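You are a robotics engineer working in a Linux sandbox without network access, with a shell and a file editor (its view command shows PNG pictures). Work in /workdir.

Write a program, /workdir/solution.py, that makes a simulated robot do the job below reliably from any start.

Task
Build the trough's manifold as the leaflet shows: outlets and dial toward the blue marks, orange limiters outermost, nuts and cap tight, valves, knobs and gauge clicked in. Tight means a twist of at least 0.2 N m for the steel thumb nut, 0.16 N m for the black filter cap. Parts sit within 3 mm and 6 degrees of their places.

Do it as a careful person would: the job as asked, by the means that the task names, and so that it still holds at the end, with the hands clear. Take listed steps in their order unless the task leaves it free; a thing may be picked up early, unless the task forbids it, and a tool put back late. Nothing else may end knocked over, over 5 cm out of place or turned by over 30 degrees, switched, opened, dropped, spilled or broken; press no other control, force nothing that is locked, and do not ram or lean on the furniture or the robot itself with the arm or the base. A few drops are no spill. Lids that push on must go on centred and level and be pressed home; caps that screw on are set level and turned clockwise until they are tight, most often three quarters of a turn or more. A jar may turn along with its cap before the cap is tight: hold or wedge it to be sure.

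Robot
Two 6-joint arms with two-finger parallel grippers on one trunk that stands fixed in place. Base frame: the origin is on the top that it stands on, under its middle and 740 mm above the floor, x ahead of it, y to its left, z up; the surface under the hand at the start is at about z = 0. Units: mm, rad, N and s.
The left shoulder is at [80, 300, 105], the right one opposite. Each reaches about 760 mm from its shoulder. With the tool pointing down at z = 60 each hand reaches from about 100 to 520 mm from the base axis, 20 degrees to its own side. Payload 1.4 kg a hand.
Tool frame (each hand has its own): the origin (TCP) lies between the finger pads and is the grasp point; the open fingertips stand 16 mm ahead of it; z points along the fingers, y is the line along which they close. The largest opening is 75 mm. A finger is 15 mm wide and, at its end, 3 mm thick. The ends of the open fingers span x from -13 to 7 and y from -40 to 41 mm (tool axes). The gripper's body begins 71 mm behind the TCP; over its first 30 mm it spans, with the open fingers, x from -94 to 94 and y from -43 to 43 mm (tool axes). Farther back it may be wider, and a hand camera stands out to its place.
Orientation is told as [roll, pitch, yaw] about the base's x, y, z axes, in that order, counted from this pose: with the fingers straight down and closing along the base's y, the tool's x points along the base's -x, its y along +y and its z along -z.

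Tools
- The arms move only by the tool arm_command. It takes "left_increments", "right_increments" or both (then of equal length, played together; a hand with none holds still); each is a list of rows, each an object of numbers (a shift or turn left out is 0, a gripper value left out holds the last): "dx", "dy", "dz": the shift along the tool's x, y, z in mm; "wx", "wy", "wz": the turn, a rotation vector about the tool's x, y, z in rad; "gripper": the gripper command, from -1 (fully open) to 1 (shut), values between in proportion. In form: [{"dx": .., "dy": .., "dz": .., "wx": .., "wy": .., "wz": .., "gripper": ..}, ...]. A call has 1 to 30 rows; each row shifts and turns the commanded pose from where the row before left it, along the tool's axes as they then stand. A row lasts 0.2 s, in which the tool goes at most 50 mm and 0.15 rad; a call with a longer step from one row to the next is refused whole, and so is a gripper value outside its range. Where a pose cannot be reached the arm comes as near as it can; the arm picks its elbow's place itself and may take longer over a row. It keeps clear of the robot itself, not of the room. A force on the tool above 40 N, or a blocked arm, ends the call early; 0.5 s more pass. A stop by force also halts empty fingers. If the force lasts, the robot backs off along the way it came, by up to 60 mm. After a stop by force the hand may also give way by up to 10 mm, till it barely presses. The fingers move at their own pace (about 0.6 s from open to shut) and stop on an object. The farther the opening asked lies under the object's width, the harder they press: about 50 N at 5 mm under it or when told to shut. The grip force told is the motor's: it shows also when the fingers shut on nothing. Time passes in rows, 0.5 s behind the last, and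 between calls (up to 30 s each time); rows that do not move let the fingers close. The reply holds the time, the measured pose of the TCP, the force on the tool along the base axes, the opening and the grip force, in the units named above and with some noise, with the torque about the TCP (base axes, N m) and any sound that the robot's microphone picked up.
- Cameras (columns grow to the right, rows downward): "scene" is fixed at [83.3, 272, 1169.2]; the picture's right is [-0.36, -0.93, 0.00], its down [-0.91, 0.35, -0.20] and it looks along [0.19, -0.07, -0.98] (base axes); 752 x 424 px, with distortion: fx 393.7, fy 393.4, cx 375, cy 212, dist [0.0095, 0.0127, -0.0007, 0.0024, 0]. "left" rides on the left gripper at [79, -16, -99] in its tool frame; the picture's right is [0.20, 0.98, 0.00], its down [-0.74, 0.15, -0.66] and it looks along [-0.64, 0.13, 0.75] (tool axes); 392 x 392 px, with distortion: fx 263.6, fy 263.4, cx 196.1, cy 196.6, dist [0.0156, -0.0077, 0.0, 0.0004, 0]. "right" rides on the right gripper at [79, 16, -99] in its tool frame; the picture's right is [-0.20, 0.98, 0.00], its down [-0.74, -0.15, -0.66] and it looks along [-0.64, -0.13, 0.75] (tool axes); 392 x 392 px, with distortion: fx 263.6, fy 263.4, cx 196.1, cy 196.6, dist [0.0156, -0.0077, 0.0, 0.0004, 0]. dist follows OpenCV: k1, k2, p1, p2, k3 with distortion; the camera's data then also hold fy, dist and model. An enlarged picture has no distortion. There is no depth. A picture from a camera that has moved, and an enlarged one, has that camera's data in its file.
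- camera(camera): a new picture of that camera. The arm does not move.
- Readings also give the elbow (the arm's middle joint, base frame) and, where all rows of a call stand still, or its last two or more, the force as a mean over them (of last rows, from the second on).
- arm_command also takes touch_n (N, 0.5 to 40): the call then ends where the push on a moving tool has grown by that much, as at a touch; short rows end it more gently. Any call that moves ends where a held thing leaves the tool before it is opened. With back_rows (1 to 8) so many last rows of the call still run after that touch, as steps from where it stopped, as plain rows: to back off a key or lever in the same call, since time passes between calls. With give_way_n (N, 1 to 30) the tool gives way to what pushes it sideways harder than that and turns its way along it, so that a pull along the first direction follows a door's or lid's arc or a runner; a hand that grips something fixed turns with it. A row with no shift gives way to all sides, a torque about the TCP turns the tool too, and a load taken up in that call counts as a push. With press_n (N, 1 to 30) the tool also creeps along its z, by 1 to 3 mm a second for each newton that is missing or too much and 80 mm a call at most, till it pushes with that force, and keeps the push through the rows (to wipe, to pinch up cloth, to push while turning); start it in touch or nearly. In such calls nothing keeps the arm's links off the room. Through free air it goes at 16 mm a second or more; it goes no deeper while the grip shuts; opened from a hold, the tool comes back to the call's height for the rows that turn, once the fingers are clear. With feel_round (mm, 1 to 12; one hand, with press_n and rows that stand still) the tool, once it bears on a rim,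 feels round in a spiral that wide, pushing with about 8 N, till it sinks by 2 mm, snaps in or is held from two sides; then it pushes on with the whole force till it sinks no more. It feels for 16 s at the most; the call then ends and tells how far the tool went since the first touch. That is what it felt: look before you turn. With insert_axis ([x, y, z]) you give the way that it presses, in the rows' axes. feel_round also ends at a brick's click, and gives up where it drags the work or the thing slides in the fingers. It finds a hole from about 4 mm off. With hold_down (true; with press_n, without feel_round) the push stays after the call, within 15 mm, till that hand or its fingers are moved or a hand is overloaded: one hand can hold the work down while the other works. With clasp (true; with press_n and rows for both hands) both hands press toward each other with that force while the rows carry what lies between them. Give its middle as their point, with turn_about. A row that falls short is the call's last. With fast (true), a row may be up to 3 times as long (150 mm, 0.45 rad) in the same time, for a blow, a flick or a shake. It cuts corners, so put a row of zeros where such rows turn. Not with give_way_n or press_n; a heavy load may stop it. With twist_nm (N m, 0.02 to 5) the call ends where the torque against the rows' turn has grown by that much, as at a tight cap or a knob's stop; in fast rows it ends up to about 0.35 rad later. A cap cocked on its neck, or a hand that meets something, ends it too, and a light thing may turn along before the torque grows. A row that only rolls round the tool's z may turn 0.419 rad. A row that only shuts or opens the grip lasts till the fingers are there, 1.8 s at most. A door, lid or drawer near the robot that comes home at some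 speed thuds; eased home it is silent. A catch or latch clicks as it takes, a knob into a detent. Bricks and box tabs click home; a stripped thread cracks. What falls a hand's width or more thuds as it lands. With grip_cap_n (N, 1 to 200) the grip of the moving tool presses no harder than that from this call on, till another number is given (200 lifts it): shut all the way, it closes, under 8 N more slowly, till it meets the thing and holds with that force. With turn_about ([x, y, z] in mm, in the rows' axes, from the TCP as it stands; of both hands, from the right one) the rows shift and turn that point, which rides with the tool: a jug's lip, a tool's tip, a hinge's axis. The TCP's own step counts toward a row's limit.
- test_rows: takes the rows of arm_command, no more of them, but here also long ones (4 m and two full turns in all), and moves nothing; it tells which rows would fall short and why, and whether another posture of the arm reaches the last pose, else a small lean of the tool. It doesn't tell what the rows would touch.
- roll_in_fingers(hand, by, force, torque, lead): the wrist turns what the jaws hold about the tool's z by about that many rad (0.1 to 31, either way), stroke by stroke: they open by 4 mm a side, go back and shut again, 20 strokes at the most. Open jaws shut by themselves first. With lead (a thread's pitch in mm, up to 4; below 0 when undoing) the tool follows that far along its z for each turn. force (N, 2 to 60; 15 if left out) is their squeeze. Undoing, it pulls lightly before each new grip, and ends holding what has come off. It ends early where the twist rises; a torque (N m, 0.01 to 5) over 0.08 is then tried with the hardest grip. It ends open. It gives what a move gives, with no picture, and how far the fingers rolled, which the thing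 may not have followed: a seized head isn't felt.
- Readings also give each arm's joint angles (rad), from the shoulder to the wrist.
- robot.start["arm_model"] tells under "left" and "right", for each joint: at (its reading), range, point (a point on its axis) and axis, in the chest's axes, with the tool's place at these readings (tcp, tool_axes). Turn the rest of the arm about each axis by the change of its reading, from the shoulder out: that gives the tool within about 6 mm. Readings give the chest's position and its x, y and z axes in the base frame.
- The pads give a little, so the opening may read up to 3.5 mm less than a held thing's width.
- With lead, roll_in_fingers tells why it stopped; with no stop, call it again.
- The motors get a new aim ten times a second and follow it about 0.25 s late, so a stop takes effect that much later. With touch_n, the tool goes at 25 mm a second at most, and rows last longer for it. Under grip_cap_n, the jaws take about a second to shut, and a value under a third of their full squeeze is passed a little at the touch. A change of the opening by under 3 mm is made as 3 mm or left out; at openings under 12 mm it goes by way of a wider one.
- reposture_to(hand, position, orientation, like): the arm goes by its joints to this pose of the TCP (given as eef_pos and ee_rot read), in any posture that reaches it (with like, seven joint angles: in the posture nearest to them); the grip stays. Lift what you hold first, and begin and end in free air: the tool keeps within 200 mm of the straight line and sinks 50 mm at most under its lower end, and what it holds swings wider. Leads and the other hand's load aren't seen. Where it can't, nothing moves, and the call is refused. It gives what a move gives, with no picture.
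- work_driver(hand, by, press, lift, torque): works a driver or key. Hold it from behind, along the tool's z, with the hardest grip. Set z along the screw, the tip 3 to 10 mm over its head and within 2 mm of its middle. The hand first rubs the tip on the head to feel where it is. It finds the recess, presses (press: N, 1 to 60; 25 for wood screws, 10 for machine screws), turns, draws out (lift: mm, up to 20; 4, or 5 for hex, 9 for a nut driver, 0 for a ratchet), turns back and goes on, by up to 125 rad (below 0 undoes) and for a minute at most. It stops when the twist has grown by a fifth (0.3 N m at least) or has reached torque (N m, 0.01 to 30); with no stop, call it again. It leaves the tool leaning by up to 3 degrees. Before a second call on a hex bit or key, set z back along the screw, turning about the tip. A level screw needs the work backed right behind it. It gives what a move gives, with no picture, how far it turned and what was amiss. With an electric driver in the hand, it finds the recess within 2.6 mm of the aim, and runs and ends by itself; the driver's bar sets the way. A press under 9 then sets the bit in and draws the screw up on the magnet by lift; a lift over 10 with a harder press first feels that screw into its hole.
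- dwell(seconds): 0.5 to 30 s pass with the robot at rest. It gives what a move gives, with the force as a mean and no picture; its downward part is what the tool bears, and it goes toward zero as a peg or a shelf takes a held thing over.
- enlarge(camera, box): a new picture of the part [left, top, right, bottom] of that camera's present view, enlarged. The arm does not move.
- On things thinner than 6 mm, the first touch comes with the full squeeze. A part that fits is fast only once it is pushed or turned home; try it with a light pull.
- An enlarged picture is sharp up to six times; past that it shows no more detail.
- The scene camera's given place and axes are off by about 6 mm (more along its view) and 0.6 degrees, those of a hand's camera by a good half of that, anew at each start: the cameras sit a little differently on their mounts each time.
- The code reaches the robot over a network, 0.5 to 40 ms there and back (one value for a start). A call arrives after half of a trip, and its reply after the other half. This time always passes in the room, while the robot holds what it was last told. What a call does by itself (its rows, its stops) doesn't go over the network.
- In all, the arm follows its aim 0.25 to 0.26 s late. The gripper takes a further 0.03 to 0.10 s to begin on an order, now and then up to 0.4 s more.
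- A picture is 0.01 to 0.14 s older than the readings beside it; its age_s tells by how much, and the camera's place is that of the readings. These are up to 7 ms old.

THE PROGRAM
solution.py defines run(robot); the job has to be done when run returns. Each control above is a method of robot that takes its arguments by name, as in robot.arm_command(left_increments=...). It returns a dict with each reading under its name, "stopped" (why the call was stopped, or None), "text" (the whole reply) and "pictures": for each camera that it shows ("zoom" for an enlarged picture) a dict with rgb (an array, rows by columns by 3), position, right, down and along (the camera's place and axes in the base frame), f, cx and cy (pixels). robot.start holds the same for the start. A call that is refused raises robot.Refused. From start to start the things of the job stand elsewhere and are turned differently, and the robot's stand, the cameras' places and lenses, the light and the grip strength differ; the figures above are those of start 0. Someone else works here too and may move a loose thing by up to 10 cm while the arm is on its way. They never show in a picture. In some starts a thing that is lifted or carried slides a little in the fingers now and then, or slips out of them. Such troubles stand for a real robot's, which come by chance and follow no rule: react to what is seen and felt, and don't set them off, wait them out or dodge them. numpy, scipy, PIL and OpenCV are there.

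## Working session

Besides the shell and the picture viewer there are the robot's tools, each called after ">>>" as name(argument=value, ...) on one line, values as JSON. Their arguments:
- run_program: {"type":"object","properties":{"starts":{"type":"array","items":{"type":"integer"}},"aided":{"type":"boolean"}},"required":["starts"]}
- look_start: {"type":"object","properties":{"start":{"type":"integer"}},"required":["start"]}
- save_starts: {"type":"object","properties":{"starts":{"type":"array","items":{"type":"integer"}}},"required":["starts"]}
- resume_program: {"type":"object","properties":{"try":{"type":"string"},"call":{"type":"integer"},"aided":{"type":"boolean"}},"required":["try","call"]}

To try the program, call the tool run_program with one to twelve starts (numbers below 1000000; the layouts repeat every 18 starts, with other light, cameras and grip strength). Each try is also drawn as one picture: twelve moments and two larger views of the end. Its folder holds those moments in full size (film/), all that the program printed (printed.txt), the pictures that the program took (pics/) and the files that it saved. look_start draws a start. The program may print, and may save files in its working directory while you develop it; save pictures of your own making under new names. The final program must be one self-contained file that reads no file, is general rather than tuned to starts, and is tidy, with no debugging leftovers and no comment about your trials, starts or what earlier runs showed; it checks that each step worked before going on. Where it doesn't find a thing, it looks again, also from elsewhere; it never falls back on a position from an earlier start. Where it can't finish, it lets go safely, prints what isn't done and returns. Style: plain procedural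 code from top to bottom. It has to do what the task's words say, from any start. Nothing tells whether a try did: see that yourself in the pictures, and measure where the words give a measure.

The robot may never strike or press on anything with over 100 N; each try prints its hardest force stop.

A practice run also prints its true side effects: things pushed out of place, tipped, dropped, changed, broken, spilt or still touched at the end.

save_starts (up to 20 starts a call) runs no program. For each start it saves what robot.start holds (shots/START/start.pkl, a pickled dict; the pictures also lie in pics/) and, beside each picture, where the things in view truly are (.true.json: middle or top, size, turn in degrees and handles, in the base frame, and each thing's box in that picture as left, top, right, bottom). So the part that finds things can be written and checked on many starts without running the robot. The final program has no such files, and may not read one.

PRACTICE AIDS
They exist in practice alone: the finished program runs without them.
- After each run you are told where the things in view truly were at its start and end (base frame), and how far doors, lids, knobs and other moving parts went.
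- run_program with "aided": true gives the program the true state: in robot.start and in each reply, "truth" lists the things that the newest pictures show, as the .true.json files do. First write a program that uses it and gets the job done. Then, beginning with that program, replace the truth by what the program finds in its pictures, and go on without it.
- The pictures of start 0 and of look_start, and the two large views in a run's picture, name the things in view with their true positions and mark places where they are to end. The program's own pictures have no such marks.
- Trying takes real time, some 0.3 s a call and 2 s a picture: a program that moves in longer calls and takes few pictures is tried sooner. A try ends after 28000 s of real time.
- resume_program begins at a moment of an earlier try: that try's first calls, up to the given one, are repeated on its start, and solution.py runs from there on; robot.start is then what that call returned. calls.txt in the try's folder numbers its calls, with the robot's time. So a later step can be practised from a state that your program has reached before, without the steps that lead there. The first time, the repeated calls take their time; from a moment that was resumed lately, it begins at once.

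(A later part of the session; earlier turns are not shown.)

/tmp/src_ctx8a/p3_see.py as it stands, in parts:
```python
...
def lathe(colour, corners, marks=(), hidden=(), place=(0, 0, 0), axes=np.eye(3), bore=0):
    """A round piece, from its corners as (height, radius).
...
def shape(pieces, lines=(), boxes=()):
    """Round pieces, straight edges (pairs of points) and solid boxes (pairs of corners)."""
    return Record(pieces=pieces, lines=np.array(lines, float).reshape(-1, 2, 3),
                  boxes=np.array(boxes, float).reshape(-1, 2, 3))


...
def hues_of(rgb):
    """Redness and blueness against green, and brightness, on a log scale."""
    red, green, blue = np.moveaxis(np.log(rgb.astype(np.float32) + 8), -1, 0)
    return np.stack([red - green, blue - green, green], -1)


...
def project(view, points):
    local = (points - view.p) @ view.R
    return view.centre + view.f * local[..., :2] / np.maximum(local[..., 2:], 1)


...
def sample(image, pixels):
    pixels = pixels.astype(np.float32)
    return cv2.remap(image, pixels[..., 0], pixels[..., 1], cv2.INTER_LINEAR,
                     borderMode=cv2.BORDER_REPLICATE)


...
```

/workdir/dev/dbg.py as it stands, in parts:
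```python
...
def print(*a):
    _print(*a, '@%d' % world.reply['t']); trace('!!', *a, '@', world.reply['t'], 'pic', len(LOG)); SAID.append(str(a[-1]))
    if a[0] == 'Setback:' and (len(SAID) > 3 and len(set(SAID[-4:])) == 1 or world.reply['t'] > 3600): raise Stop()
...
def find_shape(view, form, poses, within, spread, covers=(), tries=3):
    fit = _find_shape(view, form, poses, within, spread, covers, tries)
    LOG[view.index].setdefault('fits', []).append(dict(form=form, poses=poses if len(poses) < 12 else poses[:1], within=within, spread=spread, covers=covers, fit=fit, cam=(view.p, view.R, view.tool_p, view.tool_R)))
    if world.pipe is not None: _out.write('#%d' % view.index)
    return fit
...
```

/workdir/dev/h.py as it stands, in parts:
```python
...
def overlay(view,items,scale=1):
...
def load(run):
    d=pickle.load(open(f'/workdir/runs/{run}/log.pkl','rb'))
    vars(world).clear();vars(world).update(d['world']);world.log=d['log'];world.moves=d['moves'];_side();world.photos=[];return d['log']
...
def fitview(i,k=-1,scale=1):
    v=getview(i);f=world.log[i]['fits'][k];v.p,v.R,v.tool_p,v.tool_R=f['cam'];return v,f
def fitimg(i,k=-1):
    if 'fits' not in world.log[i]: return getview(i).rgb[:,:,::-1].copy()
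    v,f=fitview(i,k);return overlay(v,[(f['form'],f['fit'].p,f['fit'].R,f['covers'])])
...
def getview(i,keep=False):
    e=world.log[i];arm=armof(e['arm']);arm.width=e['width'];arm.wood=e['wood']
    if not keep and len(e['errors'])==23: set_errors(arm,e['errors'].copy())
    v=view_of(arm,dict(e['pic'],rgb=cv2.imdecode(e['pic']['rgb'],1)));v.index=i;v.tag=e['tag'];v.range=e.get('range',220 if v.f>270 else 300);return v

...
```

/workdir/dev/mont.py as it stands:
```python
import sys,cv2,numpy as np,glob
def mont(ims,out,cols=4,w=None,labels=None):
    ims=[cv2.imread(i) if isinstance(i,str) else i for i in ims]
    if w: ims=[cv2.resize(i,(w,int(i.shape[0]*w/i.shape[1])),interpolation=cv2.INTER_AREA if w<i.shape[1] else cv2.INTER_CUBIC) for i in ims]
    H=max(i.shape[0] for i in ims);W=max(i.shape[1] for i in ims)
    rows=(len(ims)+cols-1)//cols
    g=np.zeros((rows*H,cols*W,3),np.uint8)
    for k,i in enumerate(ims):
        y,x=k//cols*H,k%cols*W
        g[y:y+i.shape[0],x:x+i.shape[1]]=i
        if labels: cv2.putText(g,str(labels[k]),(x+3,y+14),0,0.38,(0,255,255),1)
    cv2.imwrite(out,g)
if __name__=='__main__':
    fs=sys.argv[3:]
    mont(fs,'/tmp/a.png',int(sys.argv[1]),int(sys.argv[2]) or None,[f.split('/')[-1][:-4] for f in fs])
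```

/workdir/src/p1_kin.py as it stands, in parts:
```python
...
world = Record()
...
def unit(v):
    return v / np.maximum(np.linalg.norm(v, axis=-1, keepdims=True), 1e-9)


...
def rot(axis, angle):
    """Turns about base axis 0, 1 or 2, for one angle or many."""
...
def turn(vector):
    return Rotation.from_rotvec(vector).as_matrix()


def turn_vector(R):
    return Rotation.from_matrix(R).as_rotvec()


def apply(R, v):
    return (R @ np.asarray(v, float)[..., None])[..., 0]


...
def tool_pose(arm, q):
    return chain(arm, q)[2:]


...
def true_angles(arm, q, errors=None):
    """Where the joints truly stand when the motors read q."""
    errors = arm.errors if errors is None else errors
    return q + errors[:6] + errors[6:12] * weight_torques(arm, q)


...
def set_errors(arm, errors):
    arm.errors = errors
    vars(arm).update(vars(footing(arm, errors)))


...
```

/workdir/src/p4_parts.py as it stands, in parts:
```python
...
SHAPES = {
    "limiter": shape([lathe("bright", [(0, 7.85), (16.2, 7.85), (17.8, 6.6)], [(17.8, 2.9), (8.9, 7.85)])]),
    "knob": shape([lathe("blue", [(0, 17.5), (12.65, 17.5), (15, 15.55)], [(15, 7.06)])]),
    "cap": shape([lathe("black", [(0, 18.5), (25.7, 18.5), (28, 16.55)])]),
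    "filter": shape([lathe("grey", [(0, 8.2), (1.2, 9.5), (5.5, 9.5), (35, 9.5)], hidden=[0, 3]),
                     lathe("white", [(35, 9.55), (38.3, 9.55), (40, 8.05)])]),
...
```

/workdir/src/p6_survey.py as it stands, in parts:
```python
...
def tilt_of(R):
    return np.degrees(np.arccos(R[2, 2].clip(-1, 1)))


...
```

View /tmp/a.png

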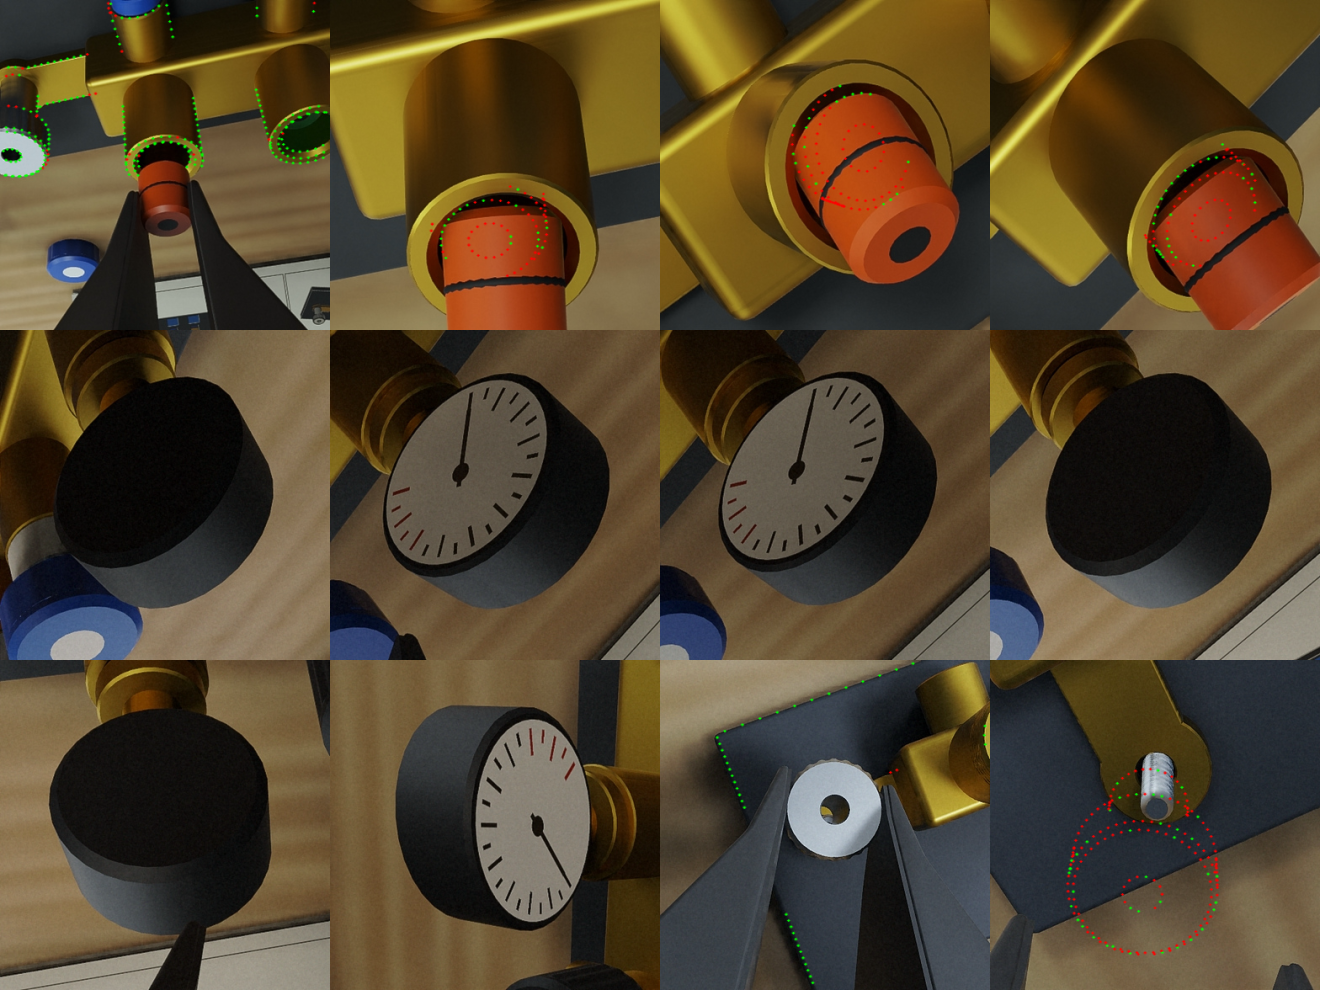

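```bash
cd /workdir; export OMP_NUM_THREADS=1 OPENBLAS_NUM_THREADS=1; cat > /tmp/v.py <<'E'
exec(open('/workdir/dev/h.py').read())
import os,re
np.set_printoptions(precision=1)
out={}
for r in sorted(glob.glob('/workdir/runs/03[3-6]_*/log.pkl')):
    r=r.split('/')[-2]; L=load(r); M=world.moves
    for k,n in enumerate(('left','right')):
        arm=world.arms[k]
        for i in range(1,len(M)):
            if M[i][n+'_grip_width']>M[i-1][n+'_grip_width']+5 and M[i-1][n+'_grip_force']>8:
                t=M[i-1]['t']
                es=[e for e in L if e['t']<=t and e['arm']==n]
                if len(es)<2: continue
                e=es[-1]
                if not e['held'] or 'fits' not in e or not e['fits'][-1]['covers'] or t-e['t']>40: continue
                kind,hp,hR=e['held']; f=e['fits'][-1]['fit']; set_errors(arm,e['errors'])
                p,R=tool_pose(arm,true_angles(arm,M[i-1]['reads'][k]))
                foot=p+R@hp; axis=(R@hR)[:,2]
                cam=e['fits'][-1]['cam'][0]; look=unit(f.p-cam)
                y=unit(R[:,1]*[1,1,0]); x=np.cross(y,Z)*np.sign(np.cross(y,Z)@R[:,0]+1e-9 if abs(R[2,2])>.5 else -np.cross(y,Z)@R[:,2]*np.sign(R[2,0]))
                d=foot-f.p
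                out.setdefault(kind,[]).append((r,round(t-e['t']),np.array([d@x,d@y,d[2]]),round(np.degrees(np.arccos(-look[2]))),round(tilt_of(-R)),np.degrees([axis@x,axis@y]),round(f.count)))
for kind in ('nut','limiter'):
    print(kind)
    for o in out[kind]:
        if kind=='nut' or o[1]>8: print(*o)
for kind in out: print(kind,len(out[kind]),'slow',sum(o[1]>11 for o in out[kind]),np.mean([o[2] for o in out[kind]],0),np.std([o[2] for o in out[kind]],0))
E
python /tmp/v.py; for k in pipe nut filter cap limiter valve knob gauge; do echo -n "$k "; cat runs/036_*/trace.txt | awk -v k=$k '/CHECKPOINT/{on=($3 ~ k); if(on)n++} on&&/stir/{s++} END{print n,s}'; done
```

```text
nut
033_start18 6 [  0.7  -0.3 -11.3] 4 46 [-0.8 -0.7] 63
033_start18 3 [  0.6  -2.  -11.4] 70 44 [-0.6 -0.4] 80
033_start19 3 [  1.5   0.4 -11.4] 80 56 [0.2 0.1] 59
033_start19 10 [  0.8  -0.  -11.8] 5 36 [-0.8  1.6] 84
033_start23 6 [ -0.6  -0.5 -12.2] 8 45 [-0.2 -1.6] 54
033_start23 7 [  2.   -0.2 -11.2] 18 57 [-1.6  0.6] 92
033_start24 9 [ 2.7  1.6 -9.3] 6 45 [-1.  -2.3] 62
033_start24 10 [ -1.5  -1.9 -14.1] 89 64 [0.9 0.4] 62
033_start28 7 [  0.3   0.5 -10.4] 74 51 [-0.1  0.6] 65
033_start29 12 [ 2.9 -1.7 -9.9] 79 55 [ 0.  -0.1] 61
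033_start29 9 [  0.9  -0.7 -13.2] 76 52 [-1.  -0.2] 91
033_start30 3 [ -1.7   1.3 -11.4] 4 33 [ 1.8 -1.6] 64
033_start30 7 [  0.2   0.2 -11.2] 18 55 [-0.1  0.1] 68
033_start32 12 [  2.3   0.3 -10.2] 64 40 [-0.9  0.6] 71
033_start32 6 [  0.4  -0.3 -11.2] 7 37 [-0.8  1.6] 88
033_start34 4 [ -2.6   0.3 -10.6] 78 55 [ 0.1 -0.6] 63
033_start34 7 [-0.4 -1.  -9.7] 17 55 [0.2 0.3] 67
033_start43 7 [  0.9   0.7 -11.6] 10 49 [-0.5 -1.9] 37
033_start43 12 [ -2.3  -2.9 -12.4] 88 63 [1.7 0.2] 71
033_start56 16 [  4.6  -3.7 -11. ] 88 66 [-1.   1.9] 64
033_start56 6 [  0.2   0.6 -10.8] 30 1 [-0. -1.] 91
033_start56 14 [  2.4  -2.  -10.3] 3 40 [-0.7  0.5] 68
036_start36 7 [ -0.8   0.8 -12.9] 8 46 [-0.4 -0.8] 60
036_start36 7 [  0.4  -1.1 -12.4] 18 55 [-0.8  1.1] 95
036_start40 9 [-3.4  1.7 -9.8] 6 41 [ 0.5 -1.4] 62
036_start40 7 [ -0.6  -0.6 -12.2] 7 40 [-0.   1.2] 71
036_start41 7 [  0.2  -1.1 -11.8] 4 41 [-0.8 -1.2] 65
036_start41 7 [  2.2   0.2 -10.4] 17 57 [-2.1  0.7] 88
036_start44 4 [ -1.5   1.9 -11. ] 6 40 [ 1.  -1.6] 51
036_start44 6 [ -2.   -0.6 -12. ] 5 35 [0.2 1.2] 79
036_start46 3 [ -0.5  -0.  -12.1] 5 42 [-0.8 -1.3] 76
036_start46 7 [  2.3   0.6 -11.2] 17 58 [-2.8  0.8] 77
036_start48 12 [  0.6  -0.8 -10.8] 4 32 [-0.9 -2.2] 85
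036_start48 10 [  0.8  -3.  -11.9] 16 55 [-0.8  2.1] 46
036_start49 9 [ -1.8  -0.6 -12.3] 15 55 [-0.2 -0.2] 68
036_start50 7 [ -0.   -0.7 -13. ] 5 42 [-1.1  0. ] 74
036_start50 7 [  1.8   0.2 -11.1] 12 51 [-1.6  1.5] 81
036_start52 12 [ -2.9  -2.3 -14.4] 5 39 [1.6 0.3] 52
036_start52 2 [  1.   -1.7 -12.9] 4 35 [-1.  2.] 83
036_start74 13 [  5.4  -3.  -10.6] 6 43 [-1.9 -1.5] 51
036_start74 7 [ -0.4   2.  -11.8] 15 54 [ 0.1 -1.5] 66
036_start74 15 [-3.5  0.4 -9.9] 19 55 [0.9 0.9] 76
limiter
033_start19 10 [ 0.   1.6 -7.4] 32 4 [-1.9 -0.8] 194
033_start23 13 [-2.3  0.3 -4.3] 59 32 [0.  0.3] 158
033_start23 13 [-0.7  0.5 -4.5] 68 38 [0.3 0.9] 129
033_start32 12 [-0.9 -1.2 -4.6] 70 38 [-0.6 -0.2] 131
033_start43 14 [-2.8 -0.2 -6.3] 32 2 [ 0.6 -0.7] 147
033_start43 11 [-1.9 -0.2 -6.6] 32 1 [-0.2  0.1] 218
036_start44 16 [ 0.7  1.  -4. ] 50 19 [0.3 0.5] 139
036_start48 13 [ 0.4  1.4 -4. ] 34 2 [-1.1 -0.8] 201
036_start50 9 [-1.  -0.  -6.7] 32 2 [-0.7  0. ] 165
036_start50 9 [-0.9 -0.2 -4.5] 32 2 [-0.8 -0.3] 199
036_start52 15 [-2.5  1.2 -8. ] 32 1 [ 0.1 -0.6] 136
036_start74 11 [-1.9 -0.1 -7.2] 31 2 [-0.5  0.2] 192
036_start74 9 [ 0.1 -0.5 -5.9] 5 30 [-0.4 -0.5] 114
pipe 23 slow 4 [  0.9  -0.6 -23.1] [1.  0.7 1. ]
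nut 42 slow 9 [  0.3  -0.5 -11.5] [2.  1.4 1.1]
filter 17 slow 1 [ -0.1   0.1 -19. ] [0.9 0.4 0.9]
cap 16 slow 1 [-0.9  0.6 -5.8] [1.2 0.7 0.7]
limiter 64 slow 7 [-0.4  0.2 -5.9] [0.9 0.6 1.4]
valve 53 slow 11 [-0.3  0.1 -6.7] [0.9 0.8 0.8]
knob 44 slow 8 [-0.4  0.2 -8.4] [0.5 0.7 0.8]
gauge 11 slow 1 [ 0.9  0.3 -6.5] [1.1 1.  1. ]
pipe 12 
nut 21 7
filter 9 
cap 8 6
limiter 32 7
valve 28 10
knob 24 5
gauge 6 1
```

```bash
cd /workdir; export OMP_NUM_THREADS=1 OPENBLAS_NUM_THREADS=1; cat > /tmp/v.py <<'E'
exec(open('/workdir/dev/h.py').read())
np.set_printoptions(precision=1)
rows=[];ims=[]
for r in sorted(glob.glob('/workdir/runs/03[3-6]_*/log.pkl')):
    r=r.split('/')[-2]; L=load(r); M=world.moves
    for k,n in enumerate(('left','right')):
        arm=world.arms[k]
        for i in range(1,len(M)):
            if M[i][n+'_grip_width']>M[i-1][n+'_grip_width']+5 and M[i-1][n+'_grip_force']>8:
                t=M[i-1]['t']
                es=[j for j,e in enumerate(L) if e['t']<=t and e['arm']==n]
                if len(es)<2: continue
                e=L[es[-1]]
                if not e['held'] or e['held'][0]!='nut' or 'fits' not in e or not e['fits'][-1]['covers'] or t-e['t']>40: continue
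                js=[];j=es[-1]
                while L[j]['held']: js.insert(0,j); j-=1
                sites=[j for j in js if L[j]['fits'][-1]['covers']]
                kind,hp,hR=e['held']; set_errors(arm,e['errors'])
                p,R=tool_pose(arm,true_angles(arm,M[i-1]['reads'][k]))
                y=unit(R[:,1]*[1,1,0]); x=np.cross(y,Z)*np.sign(np.cross(y,Z)@R[:,0]+1e-9); B=np.array([x,y,Z])
                foot=p+R@hp
                f0,f1=L[sites[0]]['fits'][-1]['fit'],L[sites[-1]]['fits'][-1]['fit']
                h0=L[js[0]]['held']
                print(r,sites,B@(foot-f0.p),B@(foot-f1.p),'held change',B@R@(hp-h0[1]),np.degrees(turn_vector(hR@h0[2].T)),'force',B@M[i-1][n+'_contact_force'])
                rows.append(np.r_[B@(foot-f0.p),B@(foot-f1.p),B@(p+R@h0[1]-f1.p)])
                if r in('036_start74','036_start40','036_start52') and len(ims)<15: ims+=[fitimg(sites[0]),fitimg(sites[-1]-1),fitimg(sites[-1])]
print(np.mean(rows,0),np.std(rows,0))
mont(ims,'/tmp/a.png',6,260,['']*len(ims))
E
python /tmp/v.py
```

```text
033_start18 [185, 187] [  1.2   0.  -11.3] [  0.7  -0.3 -11.3] held change [-0.  -1.3  2.3] [-0.4  0.3 -0.4] force [-1.  -1.9  1.6]
033_start18 [195, 197] [ -0.6  -1.7 -11.6] [  0.6  -2.  -11.4] held change [ 1.1 -0.8  1.3] [ 0.  -0.2 -0. ] force [-0.7  0.3  1.2]
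033_start19 [216, 218] [  1.8   0.7 -11.4] [  1.5   0.4 -11.4] held change [ 2.1 -0.1  1.8] [-0.2 -4.   0.3] force [-0.1  1.8  0.5]
033_start19 [226, 228] [  1.    0.6 -12.1] [  0.8  -0.  -11.8] held change [-0.5  3.  -1.3] [-0.5 -0.  -0.3] force [0.2 2.  1.3]
033_start23 [225, 227] [  1.6  -1.1 -11.4] [ -0.6  -0.5 -12.2] held change [-0.2 -2.   0.5] [0.5 0.6 0.5] force [-1.9  2.2  1.6]
033_start23 [235, 237] [  2.2   0.  -11.2] [  2.   -0.2 -11.2] held change [-0.4  0.4  1.9] [ 0.2 -0.2  0.4] force [ 1.4 -0.2  0.7]
033_start24 [198, 200, 202, 204] [ 2.   0.6 -8.9] [ 2.7  1.6 -9.3] held change [-2.2 -0.3  1.8] [-0.8 -3.6 -0.7] force [-1.4  0.   2.7]
033_start24 [212, 214] [  1.7  -1.5 -13.6] [  1.5  -1.9 -14.1] held change [-0.3 -0.9 -0.7] [-0.3  0.4  0.7] force [-0.9 -0.7  0.7]
033_start28 [233, 235] [ -0.   -0.2 -10.3] [  0.3   0.5 -10.4] held change [ 0.9 -1.5 -2.7] [ 0.6  1.4 -0.7] force [-0.8  0.8  1.2]
033_start29 [181, 183] [  3.   -1.4 -10.6] [ 2.9 -1.7 -9.9] held change [-0.1  0.6  1.2] [ 0.2  0.2 -0.2] force [-1.1 -1.   1.6]
033_start29 [211, 213] [  0.8  -0.4 -12.7] [  0.9  -0.7 -13.2] held change [-0.   1.9 -0.3] [ 0.1 -2.1 -0.1] force [ 7.5 -1.  -2.8]
033_start30 [597, 599] [ -1.8   1.3 -12.2] [ -1.7   1.3 -11.4] held change [0.9 0.4 1.5] [-1.8  0.2 -1.2] force [-2.6 -2.1  3. ]
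033_start30 [607, 609] [  0.    0.9 -11.2] [  0.2   0.2 -11.2] held change [ 0.1 -1.6 -1.1] [0.  0.4 0. ] force [0.8 0.1 1.5]
033_start32 [220, 222] [  1.4  -0.5 -10.3] [  2.3   0.3 -10.2] held change [ 0.1 -1.9 -0.5] [-0.2  0.1  0.2] force [ 0.7 -0.4  1.5]
033_start32 [230, 232] [  1.6   0.7 -10.7] [  0.4  -0.3 -11.2] held change [-1.7 -0.2  0.5] [-0.6 -0.3 -0.4] force [0.2 1.1 2. ]
033_start34 [200, 202] [ -2.7   0.9 -10.2] [ -2.6   0.3 -10.6] held change [ 1.5 -2.4 -0.8] [-0.2 -0.2  0.3] force [ 0.2 -0.5  2.3]
033_start34 [230, 232] [-0.3 -0.4 -9. ] [-0.4 -1.  -9.7] held change [ 0.1 -0.6  2.3] [0.4 0.  0.5] force [ 0.1 -0.9  0.5]
033_start43 [202, 204] [  1.3   0.  -12. ] [  0.9   0.7 -11.6] held change [-0.1 -0.6 -0. ] [-0.9  1.7 -1.1] force [ 0.8 -0.9  1.1]
033_start43 [212, 214] [  2.3  -2.3 -11.4] [  2.3  -2.9 -12.4] held change [ 0.9 -0.1  1. ] [-0.  -0.3  0. ] force [-2.1 -2.5 -2.8]
033_start56 [221, 223] [ -4.8  -3.8 -10.7] [ -4.6  -3.7 -11. ] held change [ 1.8 -1.9 -0.2] [-0.   0.5  0. ] force [0.2 0.7 0.8]
033_start56 [244, 246] [  1.5   1.2 -10.5] [  0.2   0.6 -10.8] held change [ 1.4 -0.7  0.4] [ 0.  -0.2 -0. ] force [-0.6 -0.2  0.5]
033_start56 [275, 277] [  3.6  -2.2 -10.7] [  2.4  -2.  -10.3] held change [ 0.5 -2.4 -0.3] [1.5 1.6 1.2] force [ 0.5 -0.3  0.9]
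036_start36 [283, 285] [  0.3   0.7 -13.3] [ -0.8   0.8 -12.9] held change [-0.6 -0.5  1.6] [-0.3 -0.3 -0.3] force [-1.2  1.6  2.1]
036_start36 [293, 295] [  0.4  -1.3 -12.3] [  0.4  -1.1 -12.4] held change [-0.1  0.2  2.1] [0.2 0.4 0.3] force [ 0.7 -0.4 -0.9]
036_start40 [384, 386, 388, 390] [ -2.3   1.8 -10.2] [-3.4  1.7 -9.8] held change [-1.6  1.5 -0.4] [-0.8 -1.8 -0.7] force [1.2 0.9 0.9]
036_start40 [407, 409] [ -1.7  -0.3 -11.1] [ -0.6  -0.6 -12.2] held change [-0.4  0.5  0.2] [0.2 0.2 0.2] force [-0.2 -1.2  0.6]
036_start41 [207, 209] [  0.6  -0.9 -12. ] [  0.2  -1.1 -11.8] held change [ 0.  -0.  -0.6] [-0.9 -0.4 -0.8] force [1.2 0.6 0.3]
036_start41 [217, 219] [  1.6   1.2 -10.4] [  2.2   0.2 -10.4] held change [-0.3 -0.4  1.9] [0.2 0.3 0.3] force [0.5 0.7 1.6]
036_start44 [241, 243] [ -1.5   1.9 -10.8] [ -1.5   1.9 -11. ] held change [-0.9 -0.7  2.8] [-0.8 -0.7 -0.7] force [-0.6  0.4  3.3]
036_start44 [263, 265] [ -2.2  -0.5 -11.7] [ -2.   -0.6 -12. ] held change [0.2 0.2 2. ] [0. 0. 0.] force [-0.5  2.   0.5]
036_start46 [213, 215] [ -0.5  -0.2 -12.3] [ -0.5  -0.  -12.1] held change [-1.6  1.5 -2. ] [-2.5 -1.2 -2.1] force [-0.4 -0.3  0.7]
036_start46 [235, 237] [  3.1   0.8 -11.2] [  2.3   0.6 -11.2] held change [-0.9 -0.4  1.2] [0.4 0.5 0.5] force [-0.4  0.2  2.6]
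036_start48 [215, 217] [  0.3  -2.4 -10.3] [  0.6  -0.8 -10.8] held change [ 2.7  0.  -8.7] [-3.5  4.2 -2.3] force [-0.7 -1.3  1.5]
036_start48 [225, 227] [-0.2 -2.7 -8.3] [  0.8  -3.  -11.9] held change [-0.6 -0.3  0.3] [0.4 0.4 0.6] force [0.7 0.3 0.9]
036_start49 [344, 346] [-2.4 -1.3 -9. ] [ -1.8  -0.6 -12.3] held change [-0.4 -2.9  1.7] [0.4 0.8 0.6] force [ 1.3 -1.5 -3.4]
036_start50 [197, 199] [  1.   -0.7 -13. ] [ -0.   -0.7 -13. ] held change [ 0.1 -1.3  1.8] [ 0.3 -0.5  0.3] force [-1.3 -1.5  1.4]
036_start50 [207, 209] [ 2.4 -0.5 -9.5] [  1.8   0.2 -11.1] held change [ 0.3 -2.1  2.6] [-0.   1.1 -0. ] force [-0.8  1.4  1.6]
036_start52 [288, 290] [ -1.2  -1.8 -13.8] [ -2.9  -2.3 -14.4] held change [ 0.3 -1.3  1.2] [ 1.8 -0.4  1.5] force [ 1.2  3.2 -2.2]
036_start52 [331, 333] [  1.6  -1.  -11.6] [  1.   -1.7 -12.9] held change [ 1.  -0.1 -0.6] [2.  1.5 1.4] force [-0.7  1.3  2.5]
036_start74 [246, 248] [  7.   -2.8 -10.4] [  5.4  -3.  -10.6] held change [-1.3  2.3  0.1] [-1.7 -0.9 -1.4] force [-0.2  0.1  2.3]
036_start74 [282, 284] [-2.2 -0.1 -9.8] [ -0.4   2.  -11.8] held change [-0.5  0.8  0.4] [-0.2  0.3 -0.2] force [-0.2 -0.2  1.4]
036_start74 [333, 335] [ -2.2   0.3 -10.7] [-3.5  0.4 -9.9] held change [-0.3  1.5 -1.8] [-0.  -1.1 -0.1] force [ 1.3 -1.5  0. ]
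[  0.4  -0.4 -11.1   0.2  -0.5 -11.5   0.2  -0.1 -11.8] [2.1 1.3 1.2 2.  1.4 1.1 2.3 1.8 2.3]
```

View /tmp/a.png

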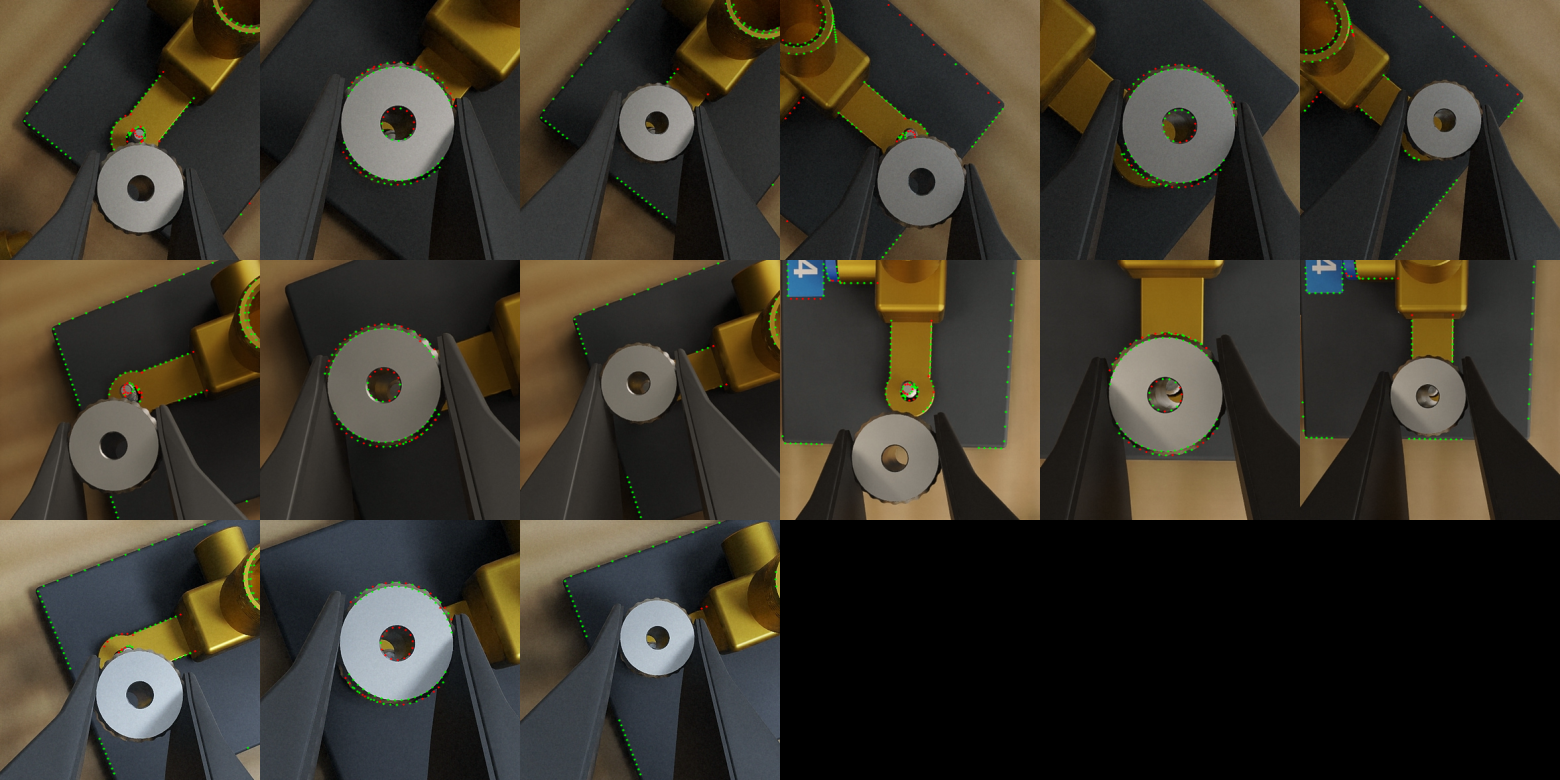

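```bash
cd /workdir; export OMP_NUM_THREADS=1 OPENBLAS_NUM_THREADS=1; cat > /tmp/c.py <<'E'
exec(open('/workdir/dev/h.py').read())
cases=[]
for r in sorted(glob.glob('/workdir/runs/03[3-6]_*/log.pkl')):
    r=r.split('/')[-2]; L=load(r); M=world.moves
    for k,n in enumerate(('left','right')):
        arm=world.arms[k]
        for i in range(1,len(M)):
            if M[i][n+'_grip_width']>M[i-1][n+'_grip_width']+5 and M[i-1][n+'_grip_force']>8:
                t=M[i-1]['t']
                es=[j for j,e in enumerate(L) if e['t']<=t and e['arm']==n]
                if len(es)<2: continue
                e=L[es[-1]]
                if not e['held'] or e['held'][0]!='nut' or 'fits' not in e or not e['fits'][-1]['covers'] or t-e['t']>40: continue
                js=[];j=es[-1]
                while L[j]['held']: js.insert(0,j); j-=1
                sites=[j for j in js if L[j]['fits'][-1]['covers']]
                set_errors(arm,e['errors'])
                p,R=tool_pose(arm,true_angles(arm,M[i-1]['reads'][k]))
                y=unit(R[:,1]*[1,1,0]); x=np.cross(y,Z)*np.sign(np.cross(y,Z)@R[:,0]+1e-9); B=np.array([x,y,Z])
                vs=[fitview(j)[0] for j in js if j not in sites]
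                for v in vs: v.arm=Record(wood=v.arm.wood.copy())
                cases.append(Record(r=r,views=vs,h0=L[js[0]]['held'][1:],h1=e['held'][1:],p=p,R=R,B=B,site=L[sites[-1]]['fits'][-1]['fit'].p))
pickle.dump(cases,open('/tmp/nuts.pkl','wb'))
E
python /tmp/c.py; cat > /tmp/v.py <<'E'
exec(open('/workdir/dev/h.py').read())
np.set_printoptions(precision=1)
cases=pickle.load(open('/tmp/nuts.pkl','rb'))
old=SHAPES['nut']
bore=shape([lathe("grey", [(0, 7.5), (22, 7.5), (22, 12.5), (32, 12.5), (33, 11.5)], [(33, 3.3), (0, 4.5),(1.2,3.3)],bore=3.2)])
def square(p,R,about):
    z=R[:,2]; z2=unit(z*[1,0,1]); T=turn(np.cross(z,z2)); c=p+about*z
    return c*[1,0,1]-about*z2, T@R
def ev(name,form,spread,sq,show=False):
    res=[];ims=[]
    for c in cases:
        p,R=c.h0
        if sq: p,R=square(p,R,27.5)
        for v in c.views:
            fit=find_shape(v,form,[(p,R)],6,spread)
            if fit.share<.7:
                turns = rot(1, np.arange(-0.6, 0.61, 0.15))
                slid = find_shape(v, form, [(12 * Z + T @ (p - 12 * Z), T @ R) for T in turns], 14, spread)
                fit = slid if slid.share > fit.share + 0.08 else fit
            if fit.share>.45: p,R=fit.p,fit.R
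        res.append(c.B@(c.p+c.R@p-c.site))
        if show: print(c.r,res[-1],c.B@(c.p+c.R@c.h1[0]-c.site),round(fit.share,2),np.degrees(turn_vector(R@c.h0[1].T)),np.degrees(R[1,2]).round(1),p+27.5*R[:,2]); ims.append(overlay(v,[(form,p,R)]))
    res=np.array(res); print(name,res.mean(0),res.std(0),np.median(abs(res[:,:2]),0),flush=True)
    if show: mont(ims[20:],'/tmp/a.png',6,260,['']*22)
ev('old',old,[3,3,3,.03,.06,.03],0)
ev('sq',old,[3,3,3,.01,.02,.01],1)
ev('sq tight',old,[3,3,3,.003,.003,.003],1)
ev('bore',bore,[3,3,3,.03,.06,.03],0)
ev('bore sq',bore,[3,3,3,.01,.03,.01],1,True)
E
timeout 500 python /tmp/v.py
```

```text
old [  0.2  -0.4 -11.4] [1.9 1.3 1.1] [1.3 0.7]
sq [  0.2  -0.6 -11.4] [2.  1.4 1.1] [1.2 0.6]
sq tight [  0.2  -0.6 -11.5] [2.  1.3 1.1] [1.3 0.6]
bore [  0.2  -0.5 -11.4] [1.9 1.3 1.1] [1.3 0.7]
033_start18 [  0.8  -0.4 -11.4] [  0.7  -0.3 -11.3] 0.65 [-0.2  0.3 -0.2] -0.3 [-0.6 -0.7  9.9]
033_start18 [  0.6  -2.  -11.4] [  0.6  -2.  -11.4] 0.84 [ 0.  -0.2 -0. ] 0.1 [ 0.8 -0.8  8.5]
033_start19 [  1.5   0.4 -11.4] [  1.5   0.4 -11.4] 0.79 [-0.2 -4.   0.3] -0.1 [0.7 1.  4.5]
033_start19 [  0.8  -0.1 -11.8] [  0.8  -0.  -11.8] 0.68 [-0.4  0.1 -0.3] -0.4 [-1.9  1.  11.5]
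033_start23 [ -0.7  -0.6 -12.2] [ -0.6  -0.5 -12.2] 0.67 [0.6 0.4 0.6] 0.7 [-3.6  0.3  8.3]
033_start23 [  2.   -0.2 -11.2] [  2.   -0.2 -11.2] 0.72 [ 0.2 -0.2  0.4] 0.5 [0.8 0.2 7.8]
033_start24 [ 2.9  1.1 -9.3] [ 2.7  1.6 -9.3] 0.67 [-0.2 -3.3 -0.2] -0.4 [ 0.  -0.2  7.2]
033_start24 [  1.5  -1.9 -14.1] [  1.5  -1.9 -14.1] 0.76 [-0.3  0.4  0.6] -1.0 [ 1.4 -0.3  9. ]
033_start28 [  0.3   0.5 -10.4] [  0.3   0.5 -10.4] 0.85 [ 0.6  1.3 -0.7] 0.9 [ 2.4 -0.  10.6]
033_start29 [ 2.9 -1.7 -9.9] [ 2.9 -1.7 -9.9] 0.82 [ 0.2  0.1 -0.3] -0.0 [-0.5  1.1  8.3]
033_start29 [  1.   -0.7 -13. ] [  0.9  -0.7 -13.2] 0.79 [ 0.1 -2.9 -0.1] 0.3 [0.3 1.1 8.9]
033_start30 [ -1.6   0.4 -11.2] [ -1.7   1.3 -11.4] 0.67 [-0.4  0.4 -0.3] -0.4 [0.9 0.2 8.1]
033_start30 [  0.2   0.2 -11.2] [  0.2   0.2 -11.2] 0.59 [-0.   0.4 -0. ] 0.2 [-1.6  0.2  9.7]
033_start32 [  2.3   0.3 -10.2] [  2.3   0.3 -10.2] 0.83 [-0.2  0.1  0.2] -0.3 [ 1.9 -1.1 12.5]
033_start32 [  0.5  -0.7 -11.2] [  0.4  -0.3 -11.2] 0.64 [-0.  -0.2 -0. ] -0.2 [-4.  -1.   6.8]
033_start34 [ -2.6   0.3 -10.5] [ -2.6   0.3 -10.6] 0.86 [-0.2 -0.4  0.3] -0.5 [ 2.3 -0.4  9.7]
033_start34 [-0.4 -1.  -9.7] [-0.4 -1.  -9.7] 0.76 [0.4 0.  0.5] 0.6 [1.9 0.2 8.5]
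033_start43 [  0.9   0.5 -11.6] [  0.9   0.7 -11.6] 0.67 [-0.7  1.8 -0.8] -0.9 [-2.4 -0.4  7.4]
033_start43 [  2.3  -2.9 -12.4] [  2.3  -2.9 -12.4] 0.82 [-0.  -0.2  0. ] 0.0 [-0.1 -0.4  7.3]
033_start56 [ -4.6  -3.7 -11. ] [ -4.6  -3.7 -11. ] 0.81 [-0.   0.5  0. ] -0.1 [ 0.9 -0.2  9. ]
033_start56 [  0.2   0.6 -10.8] [  0.2   0.6 -10.8] 0.69 [ 0.1 -0.2 -0. ] 0.2 [ 2.7 -0.1  7.3]
033_start56 [  2.2  -1.  -10.2] [  2.4  -2.  -10.3] 0.62 [0.1 1.4 0.1] 0.3 [-4.  -0.4  9.5]
036_start36 [ -0.7   0.6 -12.9] [ -0.8   0.8 -12.9] 0.66 [-0.2 -0.1 -0.2] -0.1 [-1.  -0.5  7.4]
036_start36 [  0.4  -1.1 -12.4] [  0.4  -1.1 -12.4] 0.65 [0.2 0.4 0.3] 0.5 [ 3.  -0.6  8.4]
036_start40 [-3.4  1.5 -9.8] [-3.4  1.7 -9.8] 0.66 [-0.6 -1.7 -0.5] -0.6 [-1.2  0.7  9.1]
036_start40 [ -0.6  -0.4 -12.3] [ -0.6  -0.6 -12.2] 0.74 [0.  0.2 0. ] 0.2 [-0.1  0.7  8.9]
036_start41 [  0.7  -1.6 -11.9] [  0.2  -1.1 -11.8] 0.7 [-0.2  0.4 -0.2] -0.2 [-0.1  0.1  9.8]
036_start41 [  2.1   0.2 -10.4] [  2.2   0.2 -10.4] 0.68 [0.2 0.3 0.2] 0.1 [1.8 0.  9.1]
036_start44 [ -1.2   1.4 -11. ] [ -1.5   1.9 -11. ] 0.7 [-0.1 -0.2 -0.1] -0.3 [1.3 0.2 6.3]
036_start44 [ -2.1  -0.6 -12. ] [ -2.   -0.6 -12. ] 0.71 [-0.  -0.1 -0. ] 0.0 [-1.   0.2  8.3]
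036_start46 [  0.   -1.5 -12.1] [ -0.5  -0.  -12.1] 0.68 [-0.4 -0.3 -0.3] -0.4 [-2.2 -0.4 11.2]
036_start46 [  2.3   0.6 -11.2] [  2.3   0.6 -11.2] 0.65 [0.4 0.5 0.6] 0.5 [-1.4 -0.5  7.7]
036_start48 [ -0.2  -2.7 -10.6] [  0.6  -0.8 -10.8] 0.71 [-0.7  2.7 -0.4] -0.8 [-5.1 -0.8 17.6]
036_start48 [  0.7  -2.8 -11.9] [  0.8  -3.  -11.9] 0.65 [0.3 0.3 0.4] 0.5 [ 0.6 -0.7  9.1]
036_start49 [ -1.8  -0.4 -12.4] [ -1.8  -0.6 -12.3] 0.65 [0.3 0.8 0.4] 0.2 [ 0.4 -0.4  4.5]
036_start50 [ -0.   -0.5 -13.1] [ -0.   -0.7 -13. ] 0.68 [ 0.1 -0.4  0.1] 0.1 [-0.2 -1.2  7.9]
036_start50 [  1.8   0.2 -11.1] [  1.8   0.2 -11.1] 0.69 [-0.  1. -0.] -0.1 [ 0.6 -1.1  7.8]
036_start52 [ -3.2  -1.2 -14.2] [ -2.9  -2.3 -14.4] 0.75 [ 0.4 -0.8  0.3] 0.6 [ 0.1 -0.3  8.3]
036_start52 [  0.3  -0.6 -12.9] [  1.   -1.7 -12.9] 0.75 [0.4 0.3 0.3] 0.7 [-2.5 -0.3 10.3]
036_start74 [  6.3  -4.  -10.8] [  5.4  -3.  -10.6] 0.67 [-0.3  0.6 -0.2] -0.5 [-1.2  0.1  9.7]
036_start74 [ -0.4   2.  -11.9] [ -0.4   2.  -11.8] 0.66 [-0.2  0.3 -0.2] -0.3 [-0.2  0.   7.3]
036_start74 [-3.5  0.4 -9.9] [-3.5  0.4 -9.9] 0.77 [-0.  -1.1 -0.1] 0.4 [-0.2  0.1  9. ]
bore sq [  0.2  -0.6 -11.4] [2.  1.3 1.1] [1.1 0.6]
```

View /tmp/a.png

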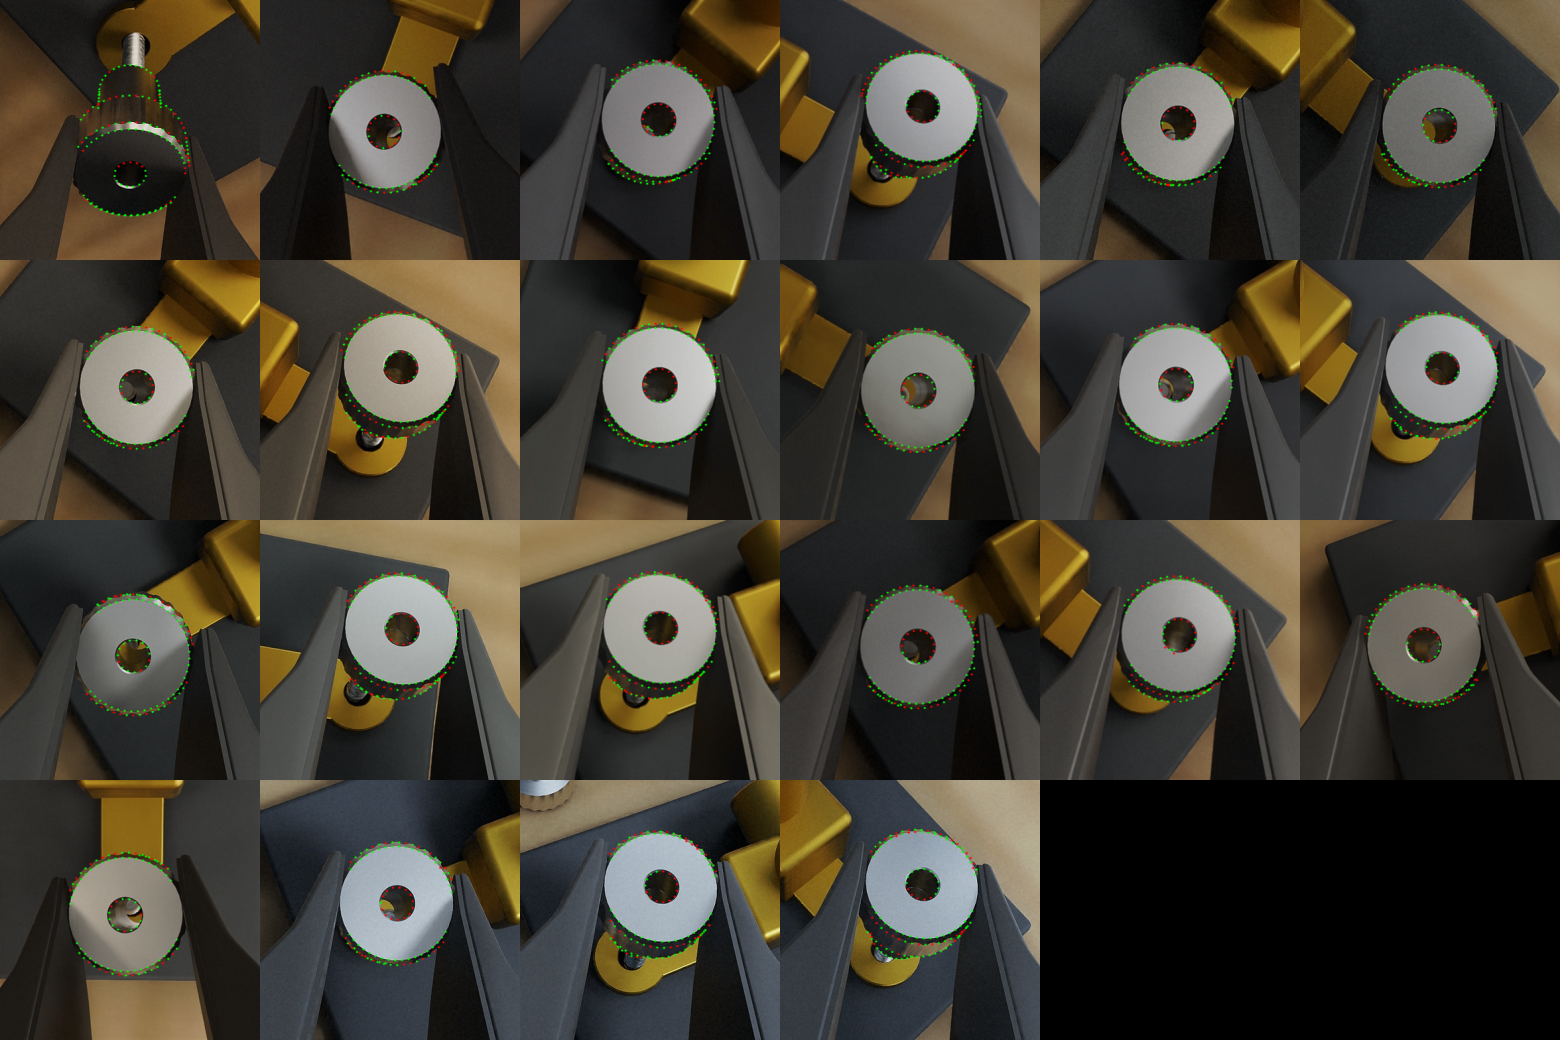

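```bash
cd /workdir; export OMP_NUM_THREADS=1 OPENBLAS_NUM_THREADS=1; cat > /tmp/v.py <<'E'
exec(open('/workdir/dev/h.py').read())
ims=[];names=[]
for r in sorted(glob.glob('/workdir/runs/03[0-6]_*/log.pkl')):
    r=r.split('/')[-2]
    try: L=load(r)
    except Exception: continue
    for j in range(1,len(L)):
        e,b=L[j],L[j-1]
        if 'fits' not in e and 'range' in e and 'fits' in b and b['fits'][-1]['covers'] and len(b['fits'][-1]['form'].pieces)==2 and b['fits'][-1]['form'].pieces[1].colour=='black' and not e['held']:
            f=b['fits'][-1]['fit']; v=getview(j); head=f.p+42*f.R[:,2]; side=unit(v.p-head)@f.R[:,0]
            def ring(rad,x=10.8,n=120): return sample(hues_of(cv2.GaussianBlur(v.rgb,(0,0),1))[...,2],project(v,head+apply(rot(0,np.arange(n)*2*np.pi/n),[x*np.sign(side),0,rad])@f.R.T)[None])[0]
            print(r,j,round(side,2),'light',round(np.median(ring(9))-v.arm.wood[2],2),'abs',round(np.exp(np.median(ring(9)))-8),'ticks',round(ring(14.5).std(),2),'vs bezel',round(np.median(ring(9))-np.median(ring(19,9.7)),2))
            ims.append(v.rgb[:,:,::-1].copy());names.append(r[-2:]+' %d'%j)
mont(ims,'/tmp/a.png',10,130,names)
E
timeout 500 python /tmp/v.py
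```

```text
Traceback (most recent call last):
  File "/tmp/v.py", line 10, in <module>
    f=b['fits'][-1]['fit']; v=getview(j); head=f.p+42*f.R[:,2]; side=unit(v.p-head)@f.R[:,0]
                              ~~~~~~~^^^
  File "<string>", line 42, in getview
  File "/workdir/src/p3_see.py", line 137, in view_of
    read=solve(arm.told, np.array(picture["position"]) - R @ arm.mount_p, R), width=arm.width)
               ^^^^^^^^
AttributeError: 'types.SimpleNamespace' object has no attribute 'told'
```

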